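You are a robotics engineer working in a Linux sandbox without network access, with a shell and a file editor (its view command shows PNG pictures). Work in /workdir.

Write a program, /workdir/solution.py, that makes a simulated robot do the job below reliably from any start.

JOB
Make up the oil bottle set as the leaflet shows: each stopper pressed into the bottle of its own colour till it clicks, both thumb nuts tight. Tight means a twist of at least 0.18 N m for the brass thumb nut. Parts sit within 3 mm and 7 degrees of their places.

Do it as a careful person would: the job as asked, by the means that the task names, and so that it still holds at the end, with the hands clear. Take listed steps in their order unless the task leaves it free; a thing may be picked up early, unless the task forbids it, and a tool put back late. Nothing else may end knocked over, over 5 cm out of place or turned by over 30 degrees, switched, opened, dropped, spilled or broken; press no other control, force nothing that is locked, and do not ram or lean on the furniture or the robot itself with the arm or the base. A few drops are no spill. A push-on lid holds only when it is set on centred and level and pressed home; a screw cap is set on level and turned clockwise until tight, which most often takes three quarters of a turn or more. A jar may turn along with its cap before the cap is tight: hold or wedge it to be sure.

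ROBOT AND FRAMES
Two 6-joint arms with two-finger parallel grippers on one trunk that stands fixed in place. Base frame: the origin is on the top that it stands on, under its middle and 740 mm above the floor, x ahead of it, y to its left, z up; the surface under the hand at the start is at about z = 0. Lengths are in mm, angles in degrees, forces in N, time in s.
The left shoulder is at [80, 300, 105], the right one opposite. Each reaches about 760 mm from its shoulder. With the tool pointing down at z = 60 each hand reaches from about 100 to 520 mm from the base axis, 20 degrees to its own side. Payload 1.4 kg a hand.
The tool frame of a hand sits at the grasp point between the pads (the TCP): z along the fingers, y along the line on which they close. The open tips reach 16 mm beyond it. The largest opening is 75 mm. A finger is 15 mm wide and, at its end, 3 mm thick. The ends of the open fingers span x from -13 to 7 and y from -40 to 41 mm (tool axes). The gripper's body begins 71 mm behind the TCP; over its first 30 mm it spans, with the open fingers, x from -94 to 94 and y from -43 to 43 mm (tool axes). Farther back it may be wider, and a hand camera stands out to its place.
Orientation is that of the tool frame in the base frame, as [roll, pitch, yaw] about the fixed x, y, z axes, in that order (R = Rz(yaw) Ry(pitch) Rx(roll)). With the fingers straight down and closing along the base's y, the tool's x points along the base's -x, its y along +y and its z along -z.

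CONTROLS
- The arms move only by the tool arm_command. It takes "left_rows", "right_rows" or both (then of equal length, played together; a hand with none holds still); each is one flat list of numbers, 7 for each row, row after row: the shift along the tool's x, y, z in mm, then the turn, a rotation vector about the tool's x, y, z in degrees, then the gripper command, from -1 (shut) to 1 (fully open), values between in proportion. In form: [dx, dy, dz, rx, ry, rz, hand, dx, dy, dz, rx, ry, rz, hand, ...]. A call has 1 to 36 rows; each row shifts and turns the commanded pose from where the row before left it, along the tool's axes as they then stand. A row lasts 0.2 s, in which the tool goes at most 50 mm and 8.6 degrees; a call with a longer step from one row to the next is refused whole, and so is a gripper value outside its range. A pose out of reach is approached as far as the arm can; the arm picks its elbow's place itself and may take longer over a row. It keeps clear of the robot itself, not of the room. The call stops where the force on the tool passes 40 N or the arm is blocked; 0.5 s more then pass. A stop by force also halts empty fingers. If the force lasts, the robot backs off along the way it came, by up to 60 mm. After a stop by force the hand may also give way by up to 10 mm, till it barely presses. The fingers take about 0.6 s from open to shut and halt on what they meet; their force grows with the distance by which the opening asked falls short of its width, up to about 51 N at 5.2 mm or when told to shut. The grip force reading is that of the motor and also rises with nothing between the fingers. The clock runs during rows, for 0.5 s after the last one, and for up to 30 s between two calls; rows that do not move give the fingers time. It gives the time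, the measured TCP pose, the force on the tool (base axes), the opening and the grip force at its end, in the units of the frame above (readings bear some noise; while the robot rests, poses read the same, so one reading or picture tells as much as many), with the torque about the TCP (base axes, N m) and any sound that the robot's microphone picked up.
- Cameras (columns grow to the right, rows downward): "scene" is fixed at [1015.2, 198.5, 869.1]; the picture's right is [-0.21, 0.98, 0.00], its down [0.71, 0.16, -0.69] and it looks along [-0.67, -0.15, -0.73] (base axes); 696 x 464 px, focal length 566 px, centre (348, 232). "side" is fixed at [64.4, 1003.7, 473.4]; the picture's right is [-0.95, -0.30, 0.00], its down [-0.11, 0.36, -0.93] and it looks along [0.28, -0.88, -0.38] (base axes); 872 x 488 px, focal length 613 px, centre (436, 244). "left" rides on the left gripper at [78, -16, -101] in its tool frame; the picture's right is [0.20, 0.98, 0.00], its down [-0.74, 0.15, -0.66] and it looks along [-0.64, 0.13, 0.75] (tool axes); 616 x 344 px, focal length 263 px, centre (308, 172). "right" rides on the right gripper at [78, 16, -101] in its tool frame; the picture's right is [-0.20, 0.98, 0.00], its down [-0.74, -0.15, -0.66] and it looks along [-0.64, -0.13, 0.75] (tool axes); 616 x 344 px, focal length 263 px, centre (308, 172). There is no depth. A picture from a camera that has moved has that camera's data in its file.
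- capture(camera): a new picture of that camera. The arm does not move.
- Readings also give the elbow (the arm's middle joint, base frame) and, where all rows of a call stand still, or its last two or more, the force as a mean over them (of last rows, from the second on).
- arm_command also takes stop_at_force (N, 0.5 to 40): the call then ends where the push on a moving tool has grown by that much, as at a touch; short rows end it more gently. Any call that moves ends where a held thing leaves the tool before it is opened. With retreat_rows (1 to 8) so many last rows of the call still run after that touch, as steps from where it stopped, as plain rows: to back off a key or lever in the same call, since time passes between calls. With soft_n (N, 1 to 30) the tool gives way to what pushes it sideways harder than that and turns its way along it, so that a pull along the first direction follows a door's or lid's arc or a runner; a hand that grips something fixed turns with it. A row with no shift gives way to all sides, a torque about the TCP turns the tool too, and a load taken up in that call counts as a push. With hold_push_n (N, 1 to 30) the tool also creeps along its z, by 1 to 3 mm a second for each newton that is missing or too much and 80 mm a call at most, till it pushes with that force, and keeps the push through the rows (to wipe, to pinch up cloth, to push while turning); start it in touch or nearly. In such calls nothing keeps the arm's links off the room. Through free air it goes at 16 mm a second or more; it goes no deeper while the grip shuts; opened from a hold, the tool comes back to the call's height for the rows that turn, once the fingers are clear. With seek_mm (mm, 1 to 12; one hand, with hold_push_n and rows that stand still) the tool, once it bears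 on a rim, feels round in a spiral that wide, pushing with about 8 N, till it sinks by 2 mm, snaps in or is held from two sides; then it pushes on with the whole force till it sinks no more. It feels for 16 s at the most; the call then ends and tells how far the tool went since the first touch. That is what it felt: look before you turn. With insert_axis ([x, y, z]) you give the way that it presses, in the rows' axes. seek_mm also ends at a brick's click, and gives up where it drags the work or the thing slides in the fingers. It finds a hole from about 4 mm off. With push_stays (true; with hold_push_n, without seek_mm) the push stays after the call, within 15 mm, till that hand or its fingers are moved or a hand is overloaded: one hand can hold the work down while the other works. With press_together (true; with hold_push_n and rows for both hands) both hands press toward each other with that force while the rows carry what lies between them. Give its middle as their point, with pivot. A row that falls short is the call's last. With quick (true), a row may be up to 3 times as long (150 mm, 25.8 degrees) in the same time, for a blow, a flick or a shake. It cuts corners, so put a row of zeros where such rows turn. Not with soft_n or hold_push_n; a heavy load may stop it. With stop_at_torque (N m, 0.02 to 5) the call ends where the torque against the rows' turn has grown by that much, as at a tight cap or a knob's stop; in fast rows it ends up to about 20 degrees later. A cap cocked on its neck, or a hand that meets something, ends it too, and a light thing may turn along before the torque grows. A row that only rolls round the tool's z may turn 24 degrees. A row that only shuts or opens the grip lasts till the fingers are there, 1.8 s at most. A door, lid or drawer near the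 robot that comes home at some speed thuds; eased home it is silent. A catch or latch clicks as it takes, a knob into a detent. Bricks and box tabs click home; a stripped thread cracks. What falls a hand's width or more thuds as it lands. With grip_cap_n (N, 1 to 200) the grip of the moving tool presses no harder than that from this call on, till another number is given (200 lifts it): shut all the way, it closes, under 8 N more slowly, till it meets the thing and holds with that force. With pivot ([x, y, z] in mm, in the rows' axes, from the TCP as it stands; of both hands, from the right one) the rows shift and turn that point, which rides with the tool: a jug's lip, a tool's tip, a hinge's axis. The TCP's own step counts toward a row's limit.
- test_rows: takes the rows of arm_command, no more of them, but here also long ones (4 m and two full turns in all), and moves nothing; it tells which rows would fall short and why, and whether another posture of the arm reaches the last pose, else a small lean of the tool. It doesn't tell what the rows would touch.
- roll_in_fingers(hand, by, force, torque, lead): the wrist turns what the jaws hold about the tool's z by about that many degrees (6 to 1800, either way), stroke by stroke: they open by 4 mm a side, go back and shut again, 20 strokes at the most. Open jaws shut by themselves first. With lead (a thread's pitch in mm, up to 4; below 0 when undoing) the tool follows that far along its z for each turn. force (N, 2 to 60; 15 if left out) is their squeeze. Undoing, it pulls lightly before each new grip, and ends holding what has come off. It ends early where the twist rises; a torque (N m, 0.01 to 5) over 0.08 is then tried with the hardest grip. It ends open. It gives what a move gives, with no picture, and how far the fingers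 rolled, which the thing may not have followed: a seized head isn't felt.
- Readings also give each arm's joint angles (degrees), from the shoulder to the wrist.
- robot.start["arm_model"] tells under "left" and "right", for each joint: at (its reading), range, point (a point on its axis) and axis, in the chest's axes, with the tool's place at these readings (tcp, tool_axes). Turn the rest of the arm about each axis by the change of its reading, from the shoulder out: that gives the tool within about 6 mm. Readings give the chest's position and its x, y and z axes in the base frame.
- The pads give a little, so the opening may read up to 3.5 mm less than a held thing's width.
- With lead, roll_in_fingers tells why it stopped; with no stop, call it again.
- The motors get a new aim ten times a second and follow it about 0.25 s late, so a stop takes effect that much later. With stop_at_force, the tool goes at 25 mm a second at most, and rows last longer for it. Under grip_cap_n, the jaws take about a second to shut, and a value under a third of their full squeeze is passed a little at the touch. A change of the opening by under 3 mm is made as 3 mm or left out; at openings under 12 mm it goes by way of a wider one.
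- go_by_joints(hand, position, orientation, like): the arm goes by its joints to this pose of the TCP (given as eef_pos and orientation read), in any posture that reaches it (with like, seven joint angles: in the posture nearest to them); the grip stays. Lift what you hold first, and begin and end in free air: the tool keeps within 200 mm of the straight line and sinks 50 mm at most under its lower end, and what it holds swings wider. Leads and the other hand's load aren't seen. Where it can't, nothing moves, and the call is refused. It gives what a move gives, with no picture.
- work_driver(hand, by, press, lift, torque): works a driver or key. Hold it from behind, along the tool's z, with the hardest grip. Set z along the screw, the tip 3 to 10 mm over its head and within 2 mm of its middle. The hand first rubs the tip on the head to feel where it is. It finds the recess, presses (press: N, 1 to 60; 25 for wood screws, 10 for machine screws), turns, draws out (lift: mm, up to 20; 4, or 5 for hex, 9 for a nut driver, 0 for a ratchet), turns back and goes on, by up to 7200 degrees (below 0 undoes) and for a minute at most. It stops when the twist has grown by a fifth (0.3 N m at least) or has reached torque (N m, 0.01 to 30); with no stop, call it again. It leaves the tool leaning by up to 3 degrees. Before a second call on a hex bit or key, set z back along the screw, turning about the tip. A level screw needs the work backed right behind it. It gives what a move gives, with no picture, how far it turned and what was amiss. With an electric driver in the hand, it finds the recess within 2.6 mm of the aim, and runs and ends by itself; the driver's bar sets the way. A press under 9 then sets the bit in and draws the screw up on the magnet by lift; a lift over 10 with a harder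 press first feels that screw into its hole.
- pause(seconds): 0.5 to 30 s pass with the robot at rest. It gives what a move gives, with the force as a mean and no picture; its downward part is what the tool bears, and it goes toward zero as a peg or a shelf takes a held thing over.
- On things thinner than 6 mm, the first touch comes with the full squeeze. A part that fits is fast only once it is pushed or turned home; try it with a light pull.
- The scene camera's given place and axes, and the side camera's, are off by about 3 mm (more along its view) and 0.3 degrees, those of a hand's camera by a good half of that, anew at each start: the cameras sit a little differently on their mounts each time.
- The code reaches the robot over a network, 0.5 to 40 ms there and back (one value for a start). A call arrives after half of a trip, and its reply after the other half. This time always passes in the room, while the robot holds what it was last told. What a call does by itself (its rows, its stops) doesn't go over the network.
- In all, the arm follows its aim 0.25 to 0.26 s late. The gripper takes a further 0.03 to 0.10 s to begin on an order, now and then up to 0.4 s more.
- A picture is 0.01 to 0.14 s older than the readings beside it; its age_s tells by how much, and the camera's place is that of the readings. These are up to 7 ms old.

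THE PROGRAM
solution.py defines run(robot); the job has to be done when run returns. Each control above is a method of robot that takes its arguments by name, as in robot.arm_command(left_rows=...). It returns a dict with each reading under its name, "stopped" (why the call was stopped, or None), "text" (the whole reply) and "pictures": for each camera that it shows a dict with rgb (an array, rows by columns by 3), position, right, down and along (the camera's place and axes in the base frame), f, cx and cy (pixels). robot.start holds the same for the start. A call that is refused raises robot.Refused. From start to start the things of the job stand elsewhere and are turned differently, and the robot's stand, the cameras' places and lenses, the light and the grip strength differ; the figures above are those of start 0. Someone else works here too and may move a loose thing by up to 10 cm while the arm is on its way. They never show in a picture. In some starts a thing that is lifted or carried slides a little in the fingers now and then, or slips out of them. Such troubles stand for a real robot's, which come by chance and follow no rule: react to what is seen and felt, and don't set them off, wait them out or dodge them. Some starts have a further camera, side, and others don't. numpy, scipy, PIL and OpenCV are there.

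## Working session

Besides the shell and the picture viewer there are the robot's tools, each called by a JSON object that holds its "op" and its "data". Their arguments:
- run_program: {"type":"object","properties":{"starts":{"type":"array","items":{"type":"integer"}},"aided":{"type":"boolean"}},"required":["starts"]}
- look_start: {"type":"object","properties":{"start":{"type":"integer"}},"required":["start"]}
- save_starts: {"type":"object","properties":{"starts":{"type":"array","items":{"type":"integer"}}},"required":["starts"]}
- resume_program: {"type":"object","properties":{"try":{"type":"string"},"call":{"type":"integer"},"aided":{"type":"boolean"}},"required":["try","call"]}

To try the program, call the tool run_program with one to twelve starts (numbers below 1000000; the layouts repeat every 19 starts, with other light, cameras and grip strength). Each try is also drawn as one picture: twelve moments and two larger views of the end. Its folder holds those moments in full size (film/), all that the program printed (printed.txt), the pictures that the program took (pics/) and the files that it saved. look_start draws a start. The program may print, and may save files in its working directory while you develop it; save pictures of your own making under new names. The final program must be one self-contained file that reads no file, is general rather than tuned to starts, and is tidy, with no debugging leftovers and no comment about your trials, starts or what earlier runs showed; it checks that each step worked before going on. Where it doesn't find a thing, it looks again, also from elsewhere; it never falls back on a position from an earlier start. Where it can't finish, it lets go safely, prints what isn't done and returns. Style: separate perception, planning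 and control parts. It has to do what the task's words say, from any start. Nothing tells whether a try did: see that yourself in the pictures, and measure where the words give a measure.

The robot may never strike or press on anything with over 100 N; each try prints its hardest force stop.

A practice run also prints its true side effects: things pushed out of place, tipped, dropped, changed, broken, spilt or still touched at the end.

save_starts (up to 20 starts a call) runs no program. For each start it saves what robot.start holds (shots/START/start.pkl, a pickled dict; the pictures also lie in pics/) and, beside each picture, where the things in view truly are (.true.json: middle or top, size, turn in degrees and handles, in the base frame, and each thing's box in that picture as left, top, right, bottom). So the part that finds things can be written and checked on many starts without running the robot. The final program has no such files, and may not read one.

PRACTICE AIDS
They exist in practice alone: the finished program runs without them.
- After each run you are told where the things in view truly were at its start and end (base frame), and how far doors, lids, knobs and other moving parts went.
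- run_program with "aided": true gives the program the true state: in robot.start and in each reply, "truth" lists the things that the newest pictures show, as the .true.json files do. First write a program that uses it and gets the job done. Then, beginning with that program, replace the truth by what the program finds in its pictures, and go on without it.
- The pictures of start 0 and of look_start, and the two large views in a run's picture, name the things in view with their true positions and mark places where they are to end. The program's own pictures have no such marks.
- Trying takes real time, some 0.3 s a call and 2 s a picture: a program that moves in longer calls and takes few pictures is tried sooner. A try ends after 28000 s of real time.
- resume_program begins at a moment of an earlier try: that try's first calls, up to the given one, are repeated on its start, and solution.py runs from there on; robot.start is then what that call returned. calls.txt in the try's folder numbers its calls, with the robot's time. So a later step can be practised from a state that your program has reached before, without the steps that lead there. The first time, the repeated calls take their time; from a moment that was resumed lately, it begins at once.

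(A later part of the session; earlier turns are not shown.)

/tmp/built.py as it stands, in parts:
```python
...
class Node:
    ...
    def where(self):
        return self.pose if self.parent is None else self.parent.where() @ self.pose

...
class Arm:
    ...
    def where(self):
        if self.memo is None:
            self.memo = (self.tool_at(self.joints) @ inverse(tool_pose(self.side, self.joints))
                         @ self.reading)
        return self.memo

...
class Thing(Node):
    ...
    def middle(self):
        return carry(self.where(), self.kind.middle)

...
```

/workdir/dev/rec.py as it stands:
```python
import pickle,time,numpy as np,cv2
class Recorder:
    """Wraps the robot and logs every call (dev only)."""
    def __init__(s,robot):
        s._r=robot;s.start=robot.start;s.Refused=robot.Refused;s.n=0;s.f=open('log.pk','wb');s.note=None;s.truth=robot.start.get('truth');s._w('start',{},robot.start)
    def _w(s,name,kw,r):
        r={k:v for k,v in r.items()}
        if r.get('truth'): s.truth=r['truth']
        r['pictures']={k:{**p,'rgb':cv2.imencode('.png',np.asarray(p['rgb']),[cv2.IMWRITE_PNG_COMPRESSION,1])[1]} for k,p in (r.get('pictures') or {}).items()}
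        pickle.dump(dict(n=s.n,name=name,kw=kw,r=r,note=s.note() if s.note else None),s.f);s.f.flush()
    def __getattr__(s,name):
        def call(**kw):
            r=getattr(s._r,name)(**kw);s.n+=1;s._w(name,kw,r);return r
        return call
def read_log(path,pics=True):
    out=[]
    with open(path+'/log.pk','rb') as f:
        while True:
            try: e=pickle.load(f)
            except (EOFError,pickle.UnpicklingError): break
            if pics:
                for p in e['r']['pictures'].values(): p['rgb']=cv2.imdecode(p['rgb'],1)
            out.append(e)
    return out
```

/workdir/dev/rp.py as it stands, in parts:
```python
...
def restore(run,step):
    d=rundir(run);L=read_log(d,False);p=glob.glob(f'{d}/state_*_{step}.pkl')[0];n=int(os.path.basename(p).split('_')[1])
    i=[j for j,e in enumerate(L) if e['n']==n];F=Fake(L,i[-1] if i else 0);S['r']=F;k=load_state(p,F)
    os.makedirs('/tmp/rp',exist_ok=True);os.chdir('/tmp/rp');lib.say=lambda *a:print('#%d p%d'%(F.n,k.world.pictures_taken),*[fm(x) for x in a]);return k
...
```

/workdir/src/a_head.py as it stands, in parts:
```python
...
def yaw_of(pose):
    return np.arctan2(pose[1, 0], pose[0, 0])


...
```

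{"op": "run_program", "data": {"starts": [1019,1020,1021,1022,1023,1024]}}

```text
start 1019: the program ran to its end; ended at 2422 s after 1234 calls; force stops 0; side effects: none; picture: runs/049_start1019/film.png
truly, at the start (base frame, mm): oak caddy middle [556.0, -128.0, 105.0], turned 99.0 degrees; pale divider middle [293.0, 274.0, 34.0], turned -88.0 degrees; dark divider middle [341.0, 275.0, 34.0], turned -88.0 degrees; oak handle middle [485.0, 262.0, 29.0], turned -87.0 degrees; green oil bottle middle [212.0, 11.0, 64.0], turned 131.0 degrees; cork drip collar middle [292.0, 6.0, 6.0], turned 101.0 degrees; black oil bottle middle [373.0, -258.0, 64.0], turned -119.0 degrees; cork drip collar middle [301.0, -59.0, 6.0], turned 153.0 degrees; white oil bottle middle [381.0, -127.0, 64.0], turned -79.0 degrees; blue oil bottle middle [323.0, -412.0, 64.0], turned -37.0 degrees; cork drip collar middle [135.0, -160.0, 6.0], turned -159.0 degrees; brass thumb nut middle [272.0, 127.0, 8.0], turned -27.0 degrees; brass thumb nut middle [479.0, 400.0, 8.0], turned 93.0 degrees; green stopper middle [373.0, 49.0, 14.0], turned -107.0 degrees; black stopper middle [140.0, 327.0, 14.0], turned -159.0 degrees; white stopper middle [433.0, 101.0, 14.0], turned -23.0 degrees
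truly, at the end (base frame, mm): oak caddy middle [206.0, -2.0, 105.0], turned 169.0 degrees; pale divider middle [206.0, -2.0, 38.0], turned -11.0 degrees; dark divider middle [206.0, -2.0, 38.0], turned -101.0 degrees; oak handle middle [205.0, -3.0, 191.0], turned -11.0 degrees; green oil bottle middle [229.0, -35.0, 74.0], turned 78.0 degrees; cork drip collar middle [169.0, -27.0, 106.0], turned -122.0 degrees; black oil bottle middle [172.0, -27.0, 74.0], turned -101.0 degrees; cork drip collar middle [240.0, 20.0, 106.0], turned -47.0 degrees; white oil bottle middle [242.0, 21.0, 74.0], turned -102.0 degrees; cork drip collar middle [181.0, 34.0, 106.0], turned 116.0 degrees; blue oil bottle middle [182.0, 33.0, 74.0], turned -11.0 degrees; cork drip collar middle [229.0, -33.0, 106.0], turned 84.0 degrees; brass thumb nut middle [286.0, -18.0, 205.0], turned -143.0 degrees; brass thumb nut middle [125.0, 14.0, 205.0], turned 6.0 degrees; green stopper middle [229.0, -35.0, 140.0], turned -75.0 degrees; black stopper middle [172.0, -27.0, 140.0], turned 128.0 degrees
Setback: the collar isn't where it was
Setback: the blue stopper has turned in the fingers
The set is made up.

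start 1020: the program ran to its end; ended at 2664 s after 1356 calls; force stops 0; side effects: none; picture: runs/049_start1020/film.png
truly, at the start (base frame, mm): oak caddy middle [330.0, -150.0, 105.0], turned -90.0 degrees; pale divider middle [293.0, 93.0, 34.0], turned -86.0 degrees; dark divider middle [341.0, 96.0, 34.0], turned -86.0 degrees; oak handle middle [503.0, 109.0, 29.0], turned -95.0 degrees; green oil bottle middle [170.0, -163.0, 64.0], turned -17.0 degrees; cork drip collar middle [435.0, -330.0, 6.0], turned -174.0 degrees; black oil bottle middle [520.0, -260.0, 64.0], turned 166.0 degrees; cork drip collar middle [451.0, -400.0, 6.0], turned 180.0 degrees; white oil bottle middle [526.0, -373.0, 64.0], turned -114.0 degrees; cork drip collar middle [356.0, -332.0, 6.0], turned -130.0 degrees; blue oil bottle middle [374.0, -516.0, 64.0], turned 129.0 degrees; cork drip collar middle [117.0, -440.0, 6.0], turned -171.0 degrees; brass thumb nut middle [389.0, 276.0, 8.0], turned 167.0 degrees; brass thumb nut middle [489.0, -33.0, 8.0], turned -138.0 degrees; green stopper middle [180.0, 126.0, 13.0], turned 139.0 degrees; black stopper middle [99.0, -79.0, 14.0], turned 125.0 degrees
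truly, at the end (base frame, mm): oak caddy middle [325.0, -150.0, 105.0], turned -94.0 degrees; pale divider middle [326.0, -150.0, 38.0], turned -93.0 degrees; dark divider middle [326.0, -149.0, 38.0], turned 177.0 degrees; oak handle middle [325.0, -151.0, 191.0], turned -94.0 degrees; green oil bottle middle [359.0, -122.0, 74.0], turned -4.0 degrees; cork drip collar middle [296.0, -179.0, 106.0], turned -132.0 degrees; black oil bottle middle [354.0, -182.0, 74.0], turned -94.0 degrees; cork drip collar middle [299.0, -118.0, 107.0], turned -109.0 degrees; white oil bottle middle [299.0, -118.0, 74.0], turned 177.0 degrees; cork drip collar middle [359.0, -122.0, 106.0], turned 166.0 degrees; blue oil bottle middle [294.0, -178.0, 74.0], turned 177.0 degrees; cork drip collar middle [354.0, -180.0, 106.0], turned -71.0 degrees; brass thumb nut middle [330.0, -68.0, 205.0], turned -151.0 degrees; brass thumb nut middle [320.0, -232.0, 205.0], turned 71.0 degrees; green stopper middle [359.0, -122.0, 140.0], turned -175.0 degrees; black stopper middle [354.0, -182.0, 140.0], turned 140.0 degrees
The set is made up.

start 1021: the program ran to its end; ended at 752 s after 317 calls; force stops 0; side effects: none; picture: runs/049_start1021/film.png
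truly, at the start (base frame, mm): oak caddy middle [311.0, -96.0, 105.0], turned -87.0 degrees; pale divider middle [243.0, 133.0, 34.0], turned -101.0 degrees; dark divider middle [290.0, 123.0, 34.0], turned -101.0 degrees; oak handle middle [423.0, 165.0, 29.0], turned -90.0 degrees; green oil bottle middle [128.0, -110.0, 64.0], turned 73.0 degrees; cork drip collar middle [315.0, -282.0, 6.0], turned -142.0 degrees; black oil bottle middle [224.0, -281.0, 64.0], turned -5.0 degrees; cork drip collar middle [399.0, -249.0, 6.0], turned -78.0 degrees; white oil bottle middle [282.0, -397.0, 64.0], turned -168.0 degrees; cork drip collar middle [145.0, -222.0, 6.0], turned 146.0 degrees; blue oil bottle middle [430.0, -351.0, 64.0], turned 68.0 degrees; cork drip collar middle [194.0, -578.0, 6.0], turned -62.0 degrees; brass thumb nut middle [194.0, -101.0, 8.0], turned 1.0 degrees; brass thumb nut middle [444.0, -75.0, 8.0], turned 38.0 degrees; green stopper middle [493.0, 13.0, 14.0], turned -30.0 degrees; black stopper middle [153.0, 267.0, 14.0], turned -24.0 degrees
truly, at the end (base frame, mm): oak caddy middle [311.0, -96.0, 105.0], turned -87.0 degrees; pale divider middle [243.0, 133.0, 34.0], turned -101.0 degrees; dark divider middle [312.0, -97.0, 38.0], turned -86.0 degrees; oak handle middle [423.0, 165.0, 29.0], turned -90.0 degrees; green oil bottle middle [128.0, -110.0, 64.0], turned 73.0 degrees; cork drip collar middle [315.0, -282.0, 6.0], turned -142.0 degrees; black oil bottle middle [224.0, -281.0, 64.0], turned -5.0 degrees; cork drip collar middle [399.0, -249.0, 6.0], turned -78.0 degrees; white oil bottle middle [282.0, -397.0, 64.0], turned -168.0 degrees; cork drip collar middle [145.0, -222.0, 6.0], turned 146.0 degrees; blue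 oil bottle middle [430.0, -350.0, 64.0], turned 68.0 degrees; cork drip collar middle [194.0, -578.0, 6.0], turned -62.0 degrees; brass thumb nut middle [194.0, -101.0, 8.0], turned 1.0 degrees; brass thumb nut middle [444.0, -75.0, 8.0], turned 38.0 degrees; green stopper middle [493.0, 13.0, 14.0], turned -30.0 degrees; black stopper middle [153.0, 267.0, 14.0], turned -24.0 degrees
Setback: the dark divider isn't where it was
Setback: the caddy or the dark divider can't be found
Setback: the caddy or the dark divider can't be found
Setback: the caddy or the dark divider can't be found
Setback: the caddy or the dark divider can't be found
Setback: the caddy or the dark divider can't be found
Setback: the caddy or the dark divider can't be found
Not done: the dark divider isn't in place.
Not done: the black bottle isn't in place.
Not done: the green bottle isn't in place.
Not done: the blue bottle isn't in place.
Not done: the white bottle isn't in place.
Not done: the collar isn't in place.
Not done: the collar isn't in place.
Not done: the collar isn't in place.
Not done: the collar isn't in place.
Not done: the black stopper isn't in place.
Not done: the green stopper isn't in place.
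Not done: the blue stopper isn't in place.
Not done: the white stopper isn't in place.
Not done: the handle isn't in place.
Not done: the nut isn't in place.
Not done: the nut isn't in place.

start 1022: the program ran to its end; ended at 2206 s after 1155 calls; force stops 0; side effects: none; picture: runs/049_start1022/film.png
truly, at the start (base frame, mm): oak caddy middle [266.0, -168.0, 105.0], turned -143.0 degrees; pale divider middle [227.0, 64.0, 34.0], turned -70.0 degrees; dark divider middle [273.0, 80.0, 34.0], turned -70.0 degrees; oak handle middle [495.0, 80.0, 29.0], turned -90.0 degrees; green oil bottle middle [303.0, -521.0, 64.0], turned -2.0 degrees; cork drip collar middle [341.0, -358.0, 6.0], turned 67.0 degrees; black oil bottle middle [455.0, -176.0, 64.0], turned -119.0 degrees; cork drip collar middle [324.0, -642.0, 6.0], turned 12.0 degrees; white oil bottle middle [388.0, -454.0, 64.0], turned 62.0 degrees; cork drip collar middle [245.0, -597.0, 6.0], turned -44.0 degrees; blue oil bottle middle [466.0, -358.0, 64.0], turned -149.0 degrees; cork drip collar middle [245.0, -443.0, 6.0], turned -105.0 degrees; brass thumb nut middle [618.0, -87.0, 8.0], turned -98.0 degrees; brass thumb nut middle [495.0, 215.0, 8.0], turned -140.0 degrees; green stopper middle [108.0, 152.0, 13.0], turned 175.0 degrees; black stopper middle [287.0, 245.0, 14.0], turned -35.0 degrees
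truly, at the end (base frame, mm): oak caddy middle [228.0, -99.0, 105.0], turned 169.0 degrees; pale divider middle [228.0, -98.0, 38.0], turned 169.0 degrees; dark divider middle [228.0, -99.0, 38.0], turned -101.0 degrees; oak handle middle [228.0, -100.0, 191.0], turned -11.0 degrees; green oil bottle middle [254.0, -133.0, 74.0], turned 79.0 degrees; cork drip collar middle [265.0, -74.0, 107.0], turned 102.0 degrees; black oil bottle middle [195.0, -121.0, 74.0], turned -101.0 degrees; cork drip collar middle [204.0, -62.0, 106.0], turned -178.0 degrees; white oil bottle middle [264.0, -74.0, 74.0], turned 168.0 degrees; cork drip collar middle [253.0, -132.0, 106.0], turned -174.0 degrees; blue oil bottle middle [205.0, -63.0, 74.0], turned -101.0 degrees; cork drip collar middle [196.0, -121.0, 106.0], turned -101.0 degrees; brass thumb nut middle [308.0, -114.0, 205.0], turned -138.0 degrees; brass thumb nut middle [147.0, -83.0, 205.0], turned 104.0 degrees; green stopper middle [254.0, -133.0, 140.0], turned 144.0 degrees; black stopper middle [195.0, -121.0, 140.0], turned 69.0 degrees
The set is made up.

start 1023: the program ran to its end; ended at 2395 s after 1215 calls; force stops 0; side effects: none; picture: runs/049_start1023/film.png
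truly, at the start (base frame, mm): oak caddy middle [328.0, -92.0, 105.0], turned -94.0 degrees; pale divider middle [285.0, 212.0, 34.0], turned -93.0 degrees; dark divider middle [333.0, 210.0, 34.0], turned -93.0 degrees; oak handle middle [497.0, 208.0, 29.0], turned -68.0 degrees; green oil bottle middle [184.0, -418.0, 64.0], turned 12.0 degrees; cork drip collar middle [438.0, -282.0, 6.0], turned 74.0 degrees; black oil bottle middle [512.0, -103.0, 64.0], turned -133.0 degrees; cork drip collar middle [546.0, -330.0, 6.0], turned 117.0 degrees; white oil bottle middle [306.0, -405.0, 64.0], turned 39.0 degrees; cork drip collar middle [113.0, -437.0, 6.0], turned 100.0 degrees; blue oil bottle middle [475.0, -469.0, 64.0], turned -139.0 degrees; cork drip collar middle [285.0, -258.0, 6.0], turned -40.0 degrees; brass thumb nut middle [436.0, 352.0, 8.0], turned -119.0 degrees; brass thumb nut middle [432.0, 39.0, 8.0], turned 79.0 degrees; green stopper middle [70.0, 117.0, 13.0], turned 130.0 degrees; black stopper middle [154.0, 351.0, 13.0], turned -152.0 degrees
truly, at the end (base frame, mm): oak caddy middle [212.0, -54.0, 105.0], turned -12.0 degrees; pale divider middle [212.0, -54.0, 38.0], turned -12.0 degrees; dark divider middle [212.0, -54.0, 38.0], turned -102.0 degrees; oak handle middle [213.0, -56.0, 191.0], turned -12.0 degrees; green oil bottle middle [189.0, -18.0, 74.0], turned 76.0 degrees; cork drip collar middle [188.0, -20.0, 106.0], turned 165.0 degrees; black oil bottle middle [247.0, -30.0, 74.0], turned -102.0 degrees; cork drip collar middle [180.0, -79.0, 106.0], turned 123.0 degrees; white oil bottle middle [178.0, -78.0, 74.0], turned -101.0 degrees; blue oil bottle middle [237.0, -88.0, 74.0], turned -103.0 degrees; cork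 drip collar middle [237.0, -87.0, 106.0], turned -158.0 degrees; brass thumb nut middle [132.0, -37.0, 205.0], turned -170.0 degrees; brass thumb nut middle [292.0, -72.0, 205.0], turned 36.0 degrees; green stopper middle [189.0, -18.0, 140.0], turned -76.0 degrees; black stopper middle [247.0, -30.0, 140.0], turned 73.0 degrees; white stopper middle [178.0, -78.0, 140.0], turned 72.0 degrees
Setback: the collar isn't where it was
The set is made up.

start 1024: the program ran to its end; ended at 2210 s after 1143 calls; force stops 0; side effects: none; picture: runs/049_start1024/film.png
truly, at the start (base frame, mm): oak caddy middle [260.0, -371.0, 105.0], turned -28.0 degrees; pale divider middle [154.0, 54.0, 34.0], turned -73.0 degrees; dark divider middle [200.0, 68.0, 34.0], turned -73.0 degrees; oak handle middle [476.0, 104.0, 29.0], turned -93.0 degrees; green oil bottle middle [307.0, -103.0, 64.0], turned -89.0 degrees; cork drip collar middle [292.0, -204.0, 6.0], turned -175.0 degrees; black oil bottle middle [587.0, -255.0, 64.0], turned -178.0 degrees; cork drip collar middle [501.0, -175.0, 6.0], turned 61.0 degrees; white oil bottle middle [423.0, -356.0, 64.0], turned -172.0 degrees; cork drip collar middle [300.0, -546.0, 6.0], turned 93.0 degrees; blue oil bottle middle [442.0, -553.0, 64.0], turned 129.0 degrees; cork drip collar middle [553.0, -405.0, 6.0], turned -90.0 degrees; brass thumb nut middle [363.0, 223.0, 8.0], turned 19.0 degrees; brass thumb nut middle [558.0, 115.0, 8.0], turned 143.0 degrees; green stopper middle [417.0, -160.0, 14.0], turned -38.0 degrees; black stopper middle [296.0, 157.0, 14.0], turned 29.0 degrees
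truly, at the end (base frame, mm): oak caddy middle [275.0, -82.0, 105.0], turned 20.0 degrees; pale divider middle [275.0, -81.0, 38.0], turned -160.0 degrees; dark divider middle [275.0, -82.0, 38.0], turned -70.0 degrees; oak handle middle [276.0, -81.0, 191.0], turned -160.0 degrees; green oil bottle middle [238.0, -62.0, 74.0], turned -70.0 degrees; cork drip collar middle [238.0, -62.0, 107.0], turned -140.0 degrees; black oil bottle middle [295.0, -42.0, 74.0], turned 110.0 degrees; cork drip collar middle [313.0, -98.0, 106.0], turned 79.0 degrees; white oil bottle middle [258.0, -120.0, 74.0], turned -160.0 degrees; cork drip collar middle [295.0, -42.0, 107.0], turned -111.0 degrees; blue oil bottle middle [314.0, -97.0, 74.0], turned -160.0 degrees; cork drip collar middle [259.0, -119.0, 106.0], turned -40.0 degrees; brass thumb nut middle [198.0, -109.0, 205.0], turned 7.0 degrees; brass thumb nut middle [352.0, -54.0, 205.0], turned 99.0 degrees; green stopper middle [238.0, -62.0, 140.0], turned -34.0 degrees; black stopper middle [295.0, -42.0, 140.0], turned 122.0 degrees
The set is made up.
```

```bash
cd /workdir; grep -v search runs/049_start1021/say.txt | cut -c1-220 | head -40; ls runs/049_start1021 runs/049_start1021/pics | head -60; cat dev/ov.py
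```

```text
22 #9 p4 verify rack [410.8 160.8 10.0]
28 #12 p5 verify blue bottle [434.3 -350.0 64.0]
33 #15 p6 verify collar [197.3 -580.8 5.5]
36 #17 p7 verify black stopper [154.6 267.6 12.5]
209 #33 p13 == pale divider right 10.9 to caddy [0.0 0.0 9.0] hold [0.0 -5.0 0.0 -37.5 0.0 55.9]
219 #45 p20   off [-0.5 0.5 -1.1] sunk 0.0
220 #46 p20 gripped pale divider opening 3.0
248 #56 p26    miss [-0.4 0.8 0.1 -1.9 -1.1 62.3] F [1.2 -0.4 -0.3]
254 #60 p28    miss [0.1 0.2 0.2 -0.1 0.9 40.0] F [-1.0 -0.1 -0.2]
257 #63 p30    miss [-0.1 0.2 -0.1 -0.2 -0.9 40.2] F [0.5 0.1 0.3]
261 #66 p32    miss [0.2 0.1 -0.1 0.2 0.5 39.6] F [-1.0 -0.4 -1.0]
266 #69 p34    miss [-0.2 0.2 -0.1 0.2 -0.9 28.0] F [0.2 0.0 0.8]
266 #69 p34   gate 36 0 height 28.0
269 #72 p36    miss [-0.7 -0.0 0.1 -0.1 -1.7 17.9] F [-0.3 -0.2 2.3]
269 #72 p36   down 3.9
284 #86 p44 SETBACK the dark divider isn't where it was
315 #105 p54 verify dark divider [579.2 651.6 2.0]
333 #119 p61 SETBACK the caddy or the dark divider can't be found
382 #153 p77 SETBACK the caddy or the dark divider can't be found
438 #188 p93 SETBACK the caddy or the dark divider can't be found
492 #223 p109 SETBACK the caddy or the dark divider can't be found
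547 #258 p124 verify dark divider [432.5 739.0 2.0]
552 #262 p126 SETBACK the caddy or the dark divider can't be found
602 #297 p142 SETBACK the caddy or the dark divider can't be found
626 #317 p151 END
runs/049_start1021:
calls.txt
events2.pk
film
film.png
log.pk
ov
pics
printed.txt
say.txt
solution.py
state_30_0.pkl
state_30_s.pkl
state_79_1.pkl

runs/049_start1021/pics:
000_left.json
000_left.png
000_right.json
000_right.png
000_scene.json
000_scene.png
000_side.json
000_side.png
004_scene.json
004_scene.png
005_side.json
005_side.png
008_left.json
008_left.png
013_right.json
013_right.png
017_left.json
017_left.png
021_right.json
021_right.png
024_right.json
024_right.png
028_left.json
028_left.png
030_left.json
030_left.png
034_right.json
034_right.png
038_left.json
038_left.png
041_left.json
041_left.png
046_right.json
046_right.png
049_right.json
049_right.png
050_scene.json
050_scene.png
051_side.json
051_side.png
053_right.json
053_right.png
054_scene.json
054_scene.png
import sys,glob,cv2,numpy as np
run=sorted(glob.glob('/workdir/runs/'+sys.argv[1]+'*'))[-1];ids=eval(sys.argv[2]);S=float(sys.argv[3]) if len(sys.argv)>3 else .5
c=eval(sys.argv[4]) if len(sys.argv)>4 else None;ims=[]
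for i in ids:
    im=cv2.imread(f'{run}/ov/{i}.jpg')
    if im is None: continue
    if c: t=im[:28,:c[2]-c[0]];im=np.vstack([t,im[c[1]:c[3],c[0]:c[2]]])
    else: im=cv2.resize(im,(1232,688))
    ims.append(cv2.resize(im,None,fx=S,fy=S,interpolation=cv2.INTER_AREA))
n=max(1,min(len(ims),1900//ims[0].shape[1]));ims+=[ims[0]*0]*(-len(ims)%n)
cv2.imwrite('/workdir/v/a.jpg',np.vstack([np.hstack(ims[k:k+n]) for k in range(0,len(ims),n)]))
```

```bash
cd /workdir; cat src/e_vision.py
```

```text
# ======================================================================
# Perception: fitting a shape to a picture
# ======================================================================
def ramp(value, zero, one):
    return np.clip((value - zero) / (one - zero), 0, 1)


def likeness(tones, paint):
    """How much tones (lightness, redness, blueness) look like a paint, from 0 to 1."""
    light, red, blue = cv2.split(cv2.GaussianBlur(tones, (0, 0), 1) if paint == "white" else tones)
    colour, hue = cv2.cartToPolar(red, -blue, angleInDegrees=True)
    tests = {
        "oak": ((colour, 0.2, 0.31), (hue, 32, 42), (hue, 78, 69), (light, -2, -1.4)),
        "beech": ((colour, 0.08, 0.16), (colour + 0.15 * light, 0.45, 0.3), (hue, 30, 42),
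                  (hue, 78, 68)),
        "brass": ((colour + 0.5 * light.clip(0), 0.3, 0.5), (hue, 61, 69), (hue, 115, 100)),
        "pale": ((colour, 0.07, 0.14), (colour + 0.3 * light, 0.4, 0.3), (hue, 38, 48),
                 (hue, 85, 72), (light, -1.0, -0.4)),
        "dark": ((colour, 0.16, 0.28), (hue, 12, 24), (hue, 60, 51), (light, -0.1, -0.45)),
        "green": ((red, -0.06, -0.14), (blue, 0.02, -0.05)),
        "blue": ((blue - red, 0.15, 0.3), (blue, 0.03, 0.12)),
        "black": ((light, -0.5, -1.1), (red, -0.02, 0.07), (blue, -0.5, -0.3)),
        "white": ((red, 0.015, 0.04), (colour, 0.26, 0.16), (light, -1.0, -0.5)),
    }[paint]
    return np.min([ramp(*test) for test in tests], 0)


class Lens:
    """How a camera sees points that are given in its axes."""

    def __init__(self, data, blockers):
        self.focal, self.centre = data["f"], np.array([data["cx"], data["cy"]]) - 0.5
        self.size = np.array(np.shape(data["rgb"])[1::-1])
        self.blockers, self.balls = blockers, np.zeros((0, 4))

    def project(self, points):
        return points[..., :2] / np.maximum(points[..., 2:], 10) * self.focal + self.centre

    def rays(self, pixels):
        pixels = np.asarray(pixels, float)
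        return np.concatenate([(pixels - self.centre) / self.focal, 0 * pixels[..., :1] + 1], -1)

    def shows(self, points):
        """Which points, in the camera's axes, lie in the picture and not behind the robot."""
        shown = (points[:, 2] > 25) & (np.abs(self.project(points) - self.size / 2)
                                       < self.size / 2 - 4).all(1)
        for solid in self.blockers:
            shown[shown] = ~solid.hides(points[shown], np.zeros(3), 2.0)
        sight = unit(points[shown])
        along = sight @ self.balls[:, :3].T
        hit = dot(self.balls[:, :3], self.balls[:, :3]) - along ** 2 < self.balls[:, 3] ** 2
        shown[shown] = ~(hit & (along > 0) & (along < dot(sight, points[shown])[:, None])).any(1)
        return shown


class Picture(Lens):
    """A camera's picture, prepared for finding edges and paints."""

    def __init__(self, data, camera, blockers):
        super().__init__(data, blockers)
        self.camera, self.maps = camera, {}
        self.rgb = np.asarray(data["rgb"], np.float32)
        self.channels = self.rgb @ np.float32(
            [[1 / 3, 0.7, -0.5], [1 / 3, 0, 1], [1 / 3, -0.7, -0.5]])

    def grain(self, thing):
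        """How many millimetres of a thing a pixel covers."""
        return np.linalg.norm(thing.middle() - self.camera.where()[:3, 3]) / self.focal

    def is_far_from(self, thing):
        return self.grain(thing) > 1.1

    def can_verify(self, thing):
        """Whether it is a hand camera's picture, and fine enough to tell if a thing is there."""
        return self.camera.parent is not None and self.grain(thing) < 1.8

    def tones(self):
        """Each pixel's lightness, redness and blueness against those of the table."""
        if "tones" not in self.maps:
            logs = np.log(cv2.GaussianBlur(self.rgb, (0, 0), 0.6) + 10)
            tones = logs @ np.float32([[1 / 3, 1, 0], [1 / 3, -1, -1], [1 / 3, 0, 1]])
            pixels = np.mgrid[0:self.size[0]:6, 0:self.size[1]:6].reshape(2, -1).T
            pose = self.camera.where()
            rays = self.rays(pixels) @ pose[:3, :3].T
            ground = pose[:3, 3] - rays * pose[2, 3] / np.minimum(rays[:, 2:], -1e-3)
            bare = (np.abs(ground[:, :2] - (270, 50)) < (380, 650)).all(1)
            bare[bare] = self.shows(carry(inverse(pose), ground[bare]))
            self.maps["tones"] = tones - self.camera.table_tone(
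                tones[pixels[bare, 1], pixels[bare, 0]])
        return self.maps["tones"]

    def paint(self, name):
        """How much each pixel looks like a paint, from 0 to 1."""
        if name not in self.maps:
            self.maps[name] = likeness(self.tones(), name)
        return self.maps[name]

    def flow(self):
        """The edges' strength (up to 1) and direction, as twice their angle."""
        if "flow" not in self.maps:
            smooth = cv2.GaussianBlur(self.channels, (0, 0), 0.7)
            gx, gy = (cv2.Sobel(smooth, cv2.CV_32F, *way, scale=1 / 8) for way in ((1, 0), (0, 1)))
            xx, yy, xy = (cv2.transform(a * b, np.ones((1, 3)))
                          for a, b in ((gx, gx), (gy, gy), (gx, gy)))
            norm = xx + yy + (1.5 + 0.03 * smooth[..., 0]) ** 2
            self.maps["flow"] = np.dstack([(xx - yy) / norm, 2 * xy / norm])
        return self.maps["flow"]

    def blurred(self, name, blur):
        if (name, blur) not in self.maps:
            image = self.flow() if name == "flow" else self.paint(name)
            self.maps[name, blur] = cv2.GaussianBlur(image, (0, 0), blur) if blur > 1 else image
        return self.maps[name, blur]


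def sample(image, pixels):
    """The image's values at an array of rows of pixels."""
    return cv2.remap(image, pixels.astype(np.float32), None, cv2.INTER_LINEAR,
                     borderMode=cv2.BORDER_REPLICATE)


def unhidden(points, things):
    """Which points, in a camera's axes, lie behind none of these things (kind, pose)."""
    free, sight = np.ones(len(points), bool), unit(points)
    for kind, pose in things:
        middle = carry(pose, kind.middle)
        along = sight @ middle
        near = free & (middle @ middle - along ** 2 < kind.size ** 2 / 4)
        near &= along - kind.size / 2 < dot(sight, points)
        if near.any():
            back = inverse(pose)
            own = carry(back, points[near])
            free[near] = ~np.any([solid.hides(own, back[:3, 3], 0.7)
                                  for solid in kind.shape.solids], 0)
    return free


def thinned(items, count):
    return items[np.linspace(0, len(items) - 1, min(count, len(items))).astype(int)]


class Contour:
    """The points on a shape's edges that a picture should show, at a pose in the camera's axes."""

    def __init__(self, picture, shape, pose, others=(), most=400):
        self.picture, self.pose = picture, pose
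        eye = inverse(pose)[:3, 3]
        points, across, paints, outer = shape.outline(eye)

        def exposed(keep):
            near = points[keep] + unit(eye - points[keep]) * 1.5
            return keep[~np.any([solid.hides(near, eye, -0.5) for solid in shape.solids], 0)]

        def in_view(keep):
            keep = keep[picture.shows(carry(pose, points[keep]))]
            return keep[unhidden(carry(pose, points[keep]), others)]

        whole = exposed(thinned(np.arange(len(points)), 2 * most))
        keep = in_view(whole)
        self.share = len(keep) / max(len(whole), 1)
        if 5 < len(keep) < most / 4 and len(points) > 2 * most > 500:
            keep = exposed(in_view(np.arange(len(points))))
        keep = thinned(keep, most)
        self.points, self.across = points[keep], across[keep]
        self.paints, self.outer = paints[keep], outer[keep]

    def __len__(self):
        return np.count_nonzero(self.paints != FAINT)

    def length(self):
        """Its length in the picture, in stretches of three pixels."""
        return len(np.unique((self.drawn(self.pose)[0] / 3).astype(int), axis=0))

    def suits(self, pose):
        """Whether another pose is so like its own that the same edges show."""
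        return (np.abs(self.drawn(pose)[0] - self.drawn(self.pose)[0]).max() < 4
                and np.abs(step_between(self.pose, pose)[:3]).max() < 6 * RAD)

    def absorb(self, other, pose):
        """Adds the points of another contour, which has this pose in the first one's axes."""
        self.points = np.vstack([self.points, carry(pose, other.points)])
        self.across = np.vstack([self.across, other.across @ pose[:3, :3].T])
        self.paints, self.outer = np.r_[self.paints, other.paints], np.r_[self.outer, other.outer]

    def drawn(self, pose, pick=slice(None)):
        """The pixels of the points and the edges' normals there, at one pose or at many."""
        across = self.across[pick] @ np.swapaxes(pose[..., :2, :3], -1, -2)
        return self.picture.project(carry(pose, self.points[pick])), unit(across)

    def slopes(self, pose):
        """How far each pixel moves, in its two axes, for a step of the pose."""
        seen = carry(pose, self.points)
        lens = np.zeros((len(seen), 2, 3))
        lens[:, 0, 0] = lens[:, 1, 1] = 1
        lens[:, :, 2] = -seen[:, :2] / seen[:, 2:]
        lens = lens * (self.picture.focal / seen[:, 2, None, None]) @ pose[:3, :3]
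        return np.concatenate([np.cross(self.points[:, None], lens), lens], 2)

    def scores(self, poses, blur, most=90):
        """How well the edges and paints agree with the picture at each pose."""
        pick = thinned(np.flatnonzero(self.paints != FAINT), most)
        pixels, normals = self.drawn(poses, pick)
        flow = sample(self.picture.blurred("flow", blur), pixels)
        nx, ny = normals[..., 0], normals[..., 1]
        score = (flow[..., 0] * (nx * nx - ny * ny) + flow[..., 1] * 2 * nx * ny) * blur ** 0.6
        for paint in set(self.paints[pick]) - {CREASE}:
            image, mine = self.picture.blurred(PAINTS[paint], blur), self.paints[pick] == paint
            aside = normals[:, mine] * (0.8 + blur * 0.7)
            score[:, mine] += 0.7 * (
                sample(image, pixels[:, mine] - aside)
                - 0.6 * self.outer[pick][mine] * sample(image, pixels[:, mine] + aside))
        return score.mean(1)

    def offsets(self, pose, reach):
        """How far along its normal each point's nearest edge lies, and how clear that is."""
        pixels, normals = self.drawn(pose)
        steps = np.arange(-reach - 1.5, reach + 1.51, 0.5)
        line = pixels[:, None] + normals[:, None] * steps[:, None]
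        along = normals[:, None, ::-1] * (1, -1)
        values = sum(sample(self.picture.channels, line + along * k) for k in (-1, 0, 1)) / 3
        rise = np.linalg.norm(values[:, 4:] + values[:, 3:-1] - values[:, 1:-3] - values[:, :-4],
                              axis=2) / 2
        clear = (rise / (0.04 * values[:, 2:-2, 0] + 2.5))[:, 1:-1]
        steps = steps[3:-3]
        clear = (clear > 0.8) * clear ** 2 / (clear ** 2 + 4)
        clear *= (rise[:, 1:-1] >= rise[:, :-2]) & (rise[:, 1:-1] > rise[:, 2:])
        best = (clear * np.exp(-(steps / reach) ** 2 * 1.4)).argmax(1)
        rows = np.arange(len(best))
        before, peak, after = (rise[rows, best + k] for k in range(3))
        fine = 0.25 * (before - after) / np.minimum(before - 2 * peak + after, -1e-6)
        return steps[best] + np.clip(fine, -0.5, 0.5), clear[rows, best]


def root_of(covariance):
    values, vectors = np.linalg.eigh(covariance)
    return vectors * np.sqrt(np.maximum(values, 0))


def search(contour, pose, covariance, effort=1200):
    """The best-scoring pose within the uncertainty about a pose, coarse to fine; and its score."""
    root = root_of(covariance)
    moves = contour.slopes(pose) @ root
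    sizes, ways = np.linalg.eigh(np.einsum("nai,naj->ij", moves, moves) / len(moves))
    sizes, root = np.sqrt(np.maximum(sizes, 1e-9)), root @ ways
    blur = 1
    while blur < 16 and np.prod(np.maximum(1, 2.2 * sizes / blur)) > effort:
        blur *= 2
    random = np.random.default_rng(0)
    count = int(np.clip(3 * np.prod(np.maximum(1, 2.2 * sizes / blur)), 40, effort))
    tries = random.normal(size=(count, 6)) * 1.35 * (sizes > 0.3 * blur)
    tries[0] = 0
    for blur in [b for b in (16, 8, 4, 2, 1) if b <= blur] + [1]:
        steps = tries @ root.T
        poses = pose @ frame(rot(steps[:, :3]), steps[:, 3:])
        scores = contour.scores(poses, blur)
        best = np.argsort(0.006 * dot(tries, tries) - scores)[:8]
        found = poses[best[0]], scores[best[0]]
        jitter = random.normal(size=(effort // 50, 8, 6)) * np.minimum(0.7, 0.6 * blur / sizes)
        jitter[0] = 0
        tries = (tries[best] + jitter).reshape(-1, 6)
    return found


class Fit:
    """A contour's pose, drawn onto the picture's edges from a start, under a prior.

    Blur and shading make a silhouette look a little too wide or too narrow, which is not to be
    taken for nearness; so its swelling, in pixels, is fitted along."""

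    def __init__(self, contour, start, prior, covariance, reaches=(3, 2.5, 2)):
        self.contour, self.pose, self.length = contour, start, contour.length()
        scale = contour.picture.focal / np.linalg.norm(carry(start, contour.points.mean(0)))
        swelling = 0.2 ** 2 + (0.05 * scale) ** 2
        doubt = block_diag(covariance, swelling)
        for reach in reaches:
            offsets, clear = contour.offsets(self.pose, reach)
            pixels, normals = contour.drawn(self.pose)
            slopes = np.c_[np.einsum("na,nai->ni", normals, contour.slopes(self.pose)),
                           contour.outer]
            trust = np.sqrt(20 * self.length) / len(pixels) / (0.25 * reach) ** 2
            away, step = np.r_[step_between(self.pose, prior), 0], np.zeros(7)
            for _ in range(4):
                weights = trust * clear / (1 + ((offsets - slopes @ step) / (0.25 * reach)) ** 2)
                information, pull = (slopes.T * weights) @ slopes, (slopes.T * weights) @ offsets
                step = away + doubt @ np.linalg.solve(np.eye(7) + information @ doubt,
                                                      pull - information @ away)
            self.pose = nudged(self.pose, step[:6])
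        share = information[:6, 6] / (information[6, 6] + 1 / swelling)
        self.information = information[:6, :6] - np.outer(share, information[6, :6])
        self.pull = pull[:6] - share * pull[6] - self.information @ step[:6]
        matches = (np.abs(offsets - slopes @ step) < 0.9) * np.minimum(2.5 * clear, 1)
        self.matched = matches[contour.paints != FAINT].mean()
        away = step_between(self.pose, prior)
        self.surprise = away @ np.linalg.solve(covariance + spread(0.1, 0.2), away)

    def merit(self):
        return self.matched - 0.006 * self.surprise

    def painted(self):
        """How much of what lies just inside the contour has the right paint."""
        contour = self.contour
        pixels, normals = contour.drawn(self.pose)
        inside = [sample(contour.picture.paint(PAINTS[paint]),
                         (pixels - 1.5 * normals)[None, contour.paints == paint])[0]
                  for paint in set(contour.paints) - {CREASE, FAINT}]
        return min([part.mean() for part in inside if len(part) > 0.2 * len(contour)], default=0)

    def measurement(self, scale=0.0):
        """The pose, information and pull for the filter, less what the shapes may be off, in their
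        places and by so much of their size."""
        sight = np.r_[np.zeros(3), self.contour.points.mean(0) - inverse(self.pose)[:3, 3]]
        doubt = spread(0.1, 0.15) + np.outer(sight, sight) * scale ** 2
        soften = np.linalg.inv(np.eye(6) + self.information @ doubt)
        return self.pose, soften @ self.information, soften @ self.pull


class Camera(Node):
    """A camera that is fixed in the room or rides on an arm."""

    def __init__(self, belief, data, arm=None):
        axes = np.array([data["right"], data["down"], data["along"]]).T
        pose = frame(Rotation.from_matrix(axes).as_matrix(), data["position"])
        if arm:
            super().__init__(belief, arm, inverse(arm.reading) @ pose, spread(0.2, 1.8))
        else:
            super().__init__(belief, None, pose, spread(0.35, (3, 3, 6)))
        self.data, self.tones = data, []

    def blockers(self, opening):
        back = inverse(self.pose)
        return [Solid(carry(back, solid.points)) for solid in gripper_solids(opening)]

    def lens(self, opening=None):
        return Lens(self.data, self.blockers(opening) if self.parent else [])

    def develop(self, data):
        return Picture(data, self, self.blockers(self.parent.opening) if self.parent else [])

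    def table_tone(self, tones):
        """The table's tone in a picture, from pixels that look at it or at things on it."""
        usual = np.median(self.tones, 0) if self.tones else np.zeros(3)
        grey = tones[np.abs(tones[:, 1:] - usual[1:]).max(1) < (0.08 if self.tones else 0.22)]
        if len(grey) > 150:
            self.tones.append(np.r_[np.percentile(grey[:, 0], 60), np.median(grey[:, 1:], 0)])
            return np.float32(self.tones[-1])
        return np.float32(usual if self.tones else (4.8, 0, 0))
```

```bash
cd /workdir; python dev/ov.py 049_start1021 "[1,2,3,4,5,12,13,14,44]" 0.5; cat > /tmp/t21.py <<'E'
import sys; sys.path.insert(0,'/workdir/dev')
from rp import *
k=restore('049_start1021','s')
for t in k.world.things:
    if t.found: print(t.name,np.round(t.middle()),round(yaw_of(t.where())/RAD),t.sure)
E
python /tmp/t21.py
```

```text
caddy [313. -95. 104.] -86 True
rack [266. 129.  10.] 79 True
rest [422. 166.  11.] 90 True
block [364. 151.  12.] 90 True
leaflet [645. 123. 122.] -93 True
pale divider [290. 124.  34.] 79 True
dark divider [240. 134.  34.] 79 True
handle [422. 166.  29.] 90 True
black bottle [ 226. -282.   64.] 90 True
green bottle [ 130. -109.   64.] 73 True
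blue bottle [ 434. -350.   64.] 68 True
white bottle [ 286. -398.   64.] 13 True
collar [ 148. -223.    5.] 0 True
collar [ 402. -248.    5.] 0 True
collar [ 197. -581.    6.] 0 True
collar [ 317. -281.    5.] 0 True
nut [446. -73.   8.] 0 True
nut [ 196. -101.    8.] 0 True
black stopper [155. 267.  13.] -60 True
green stopper [495.  16.  13.] 60 True
blue stopper [102. -12.  13.] -180 True
white stopper [301. 338.  13.] -60 True
```

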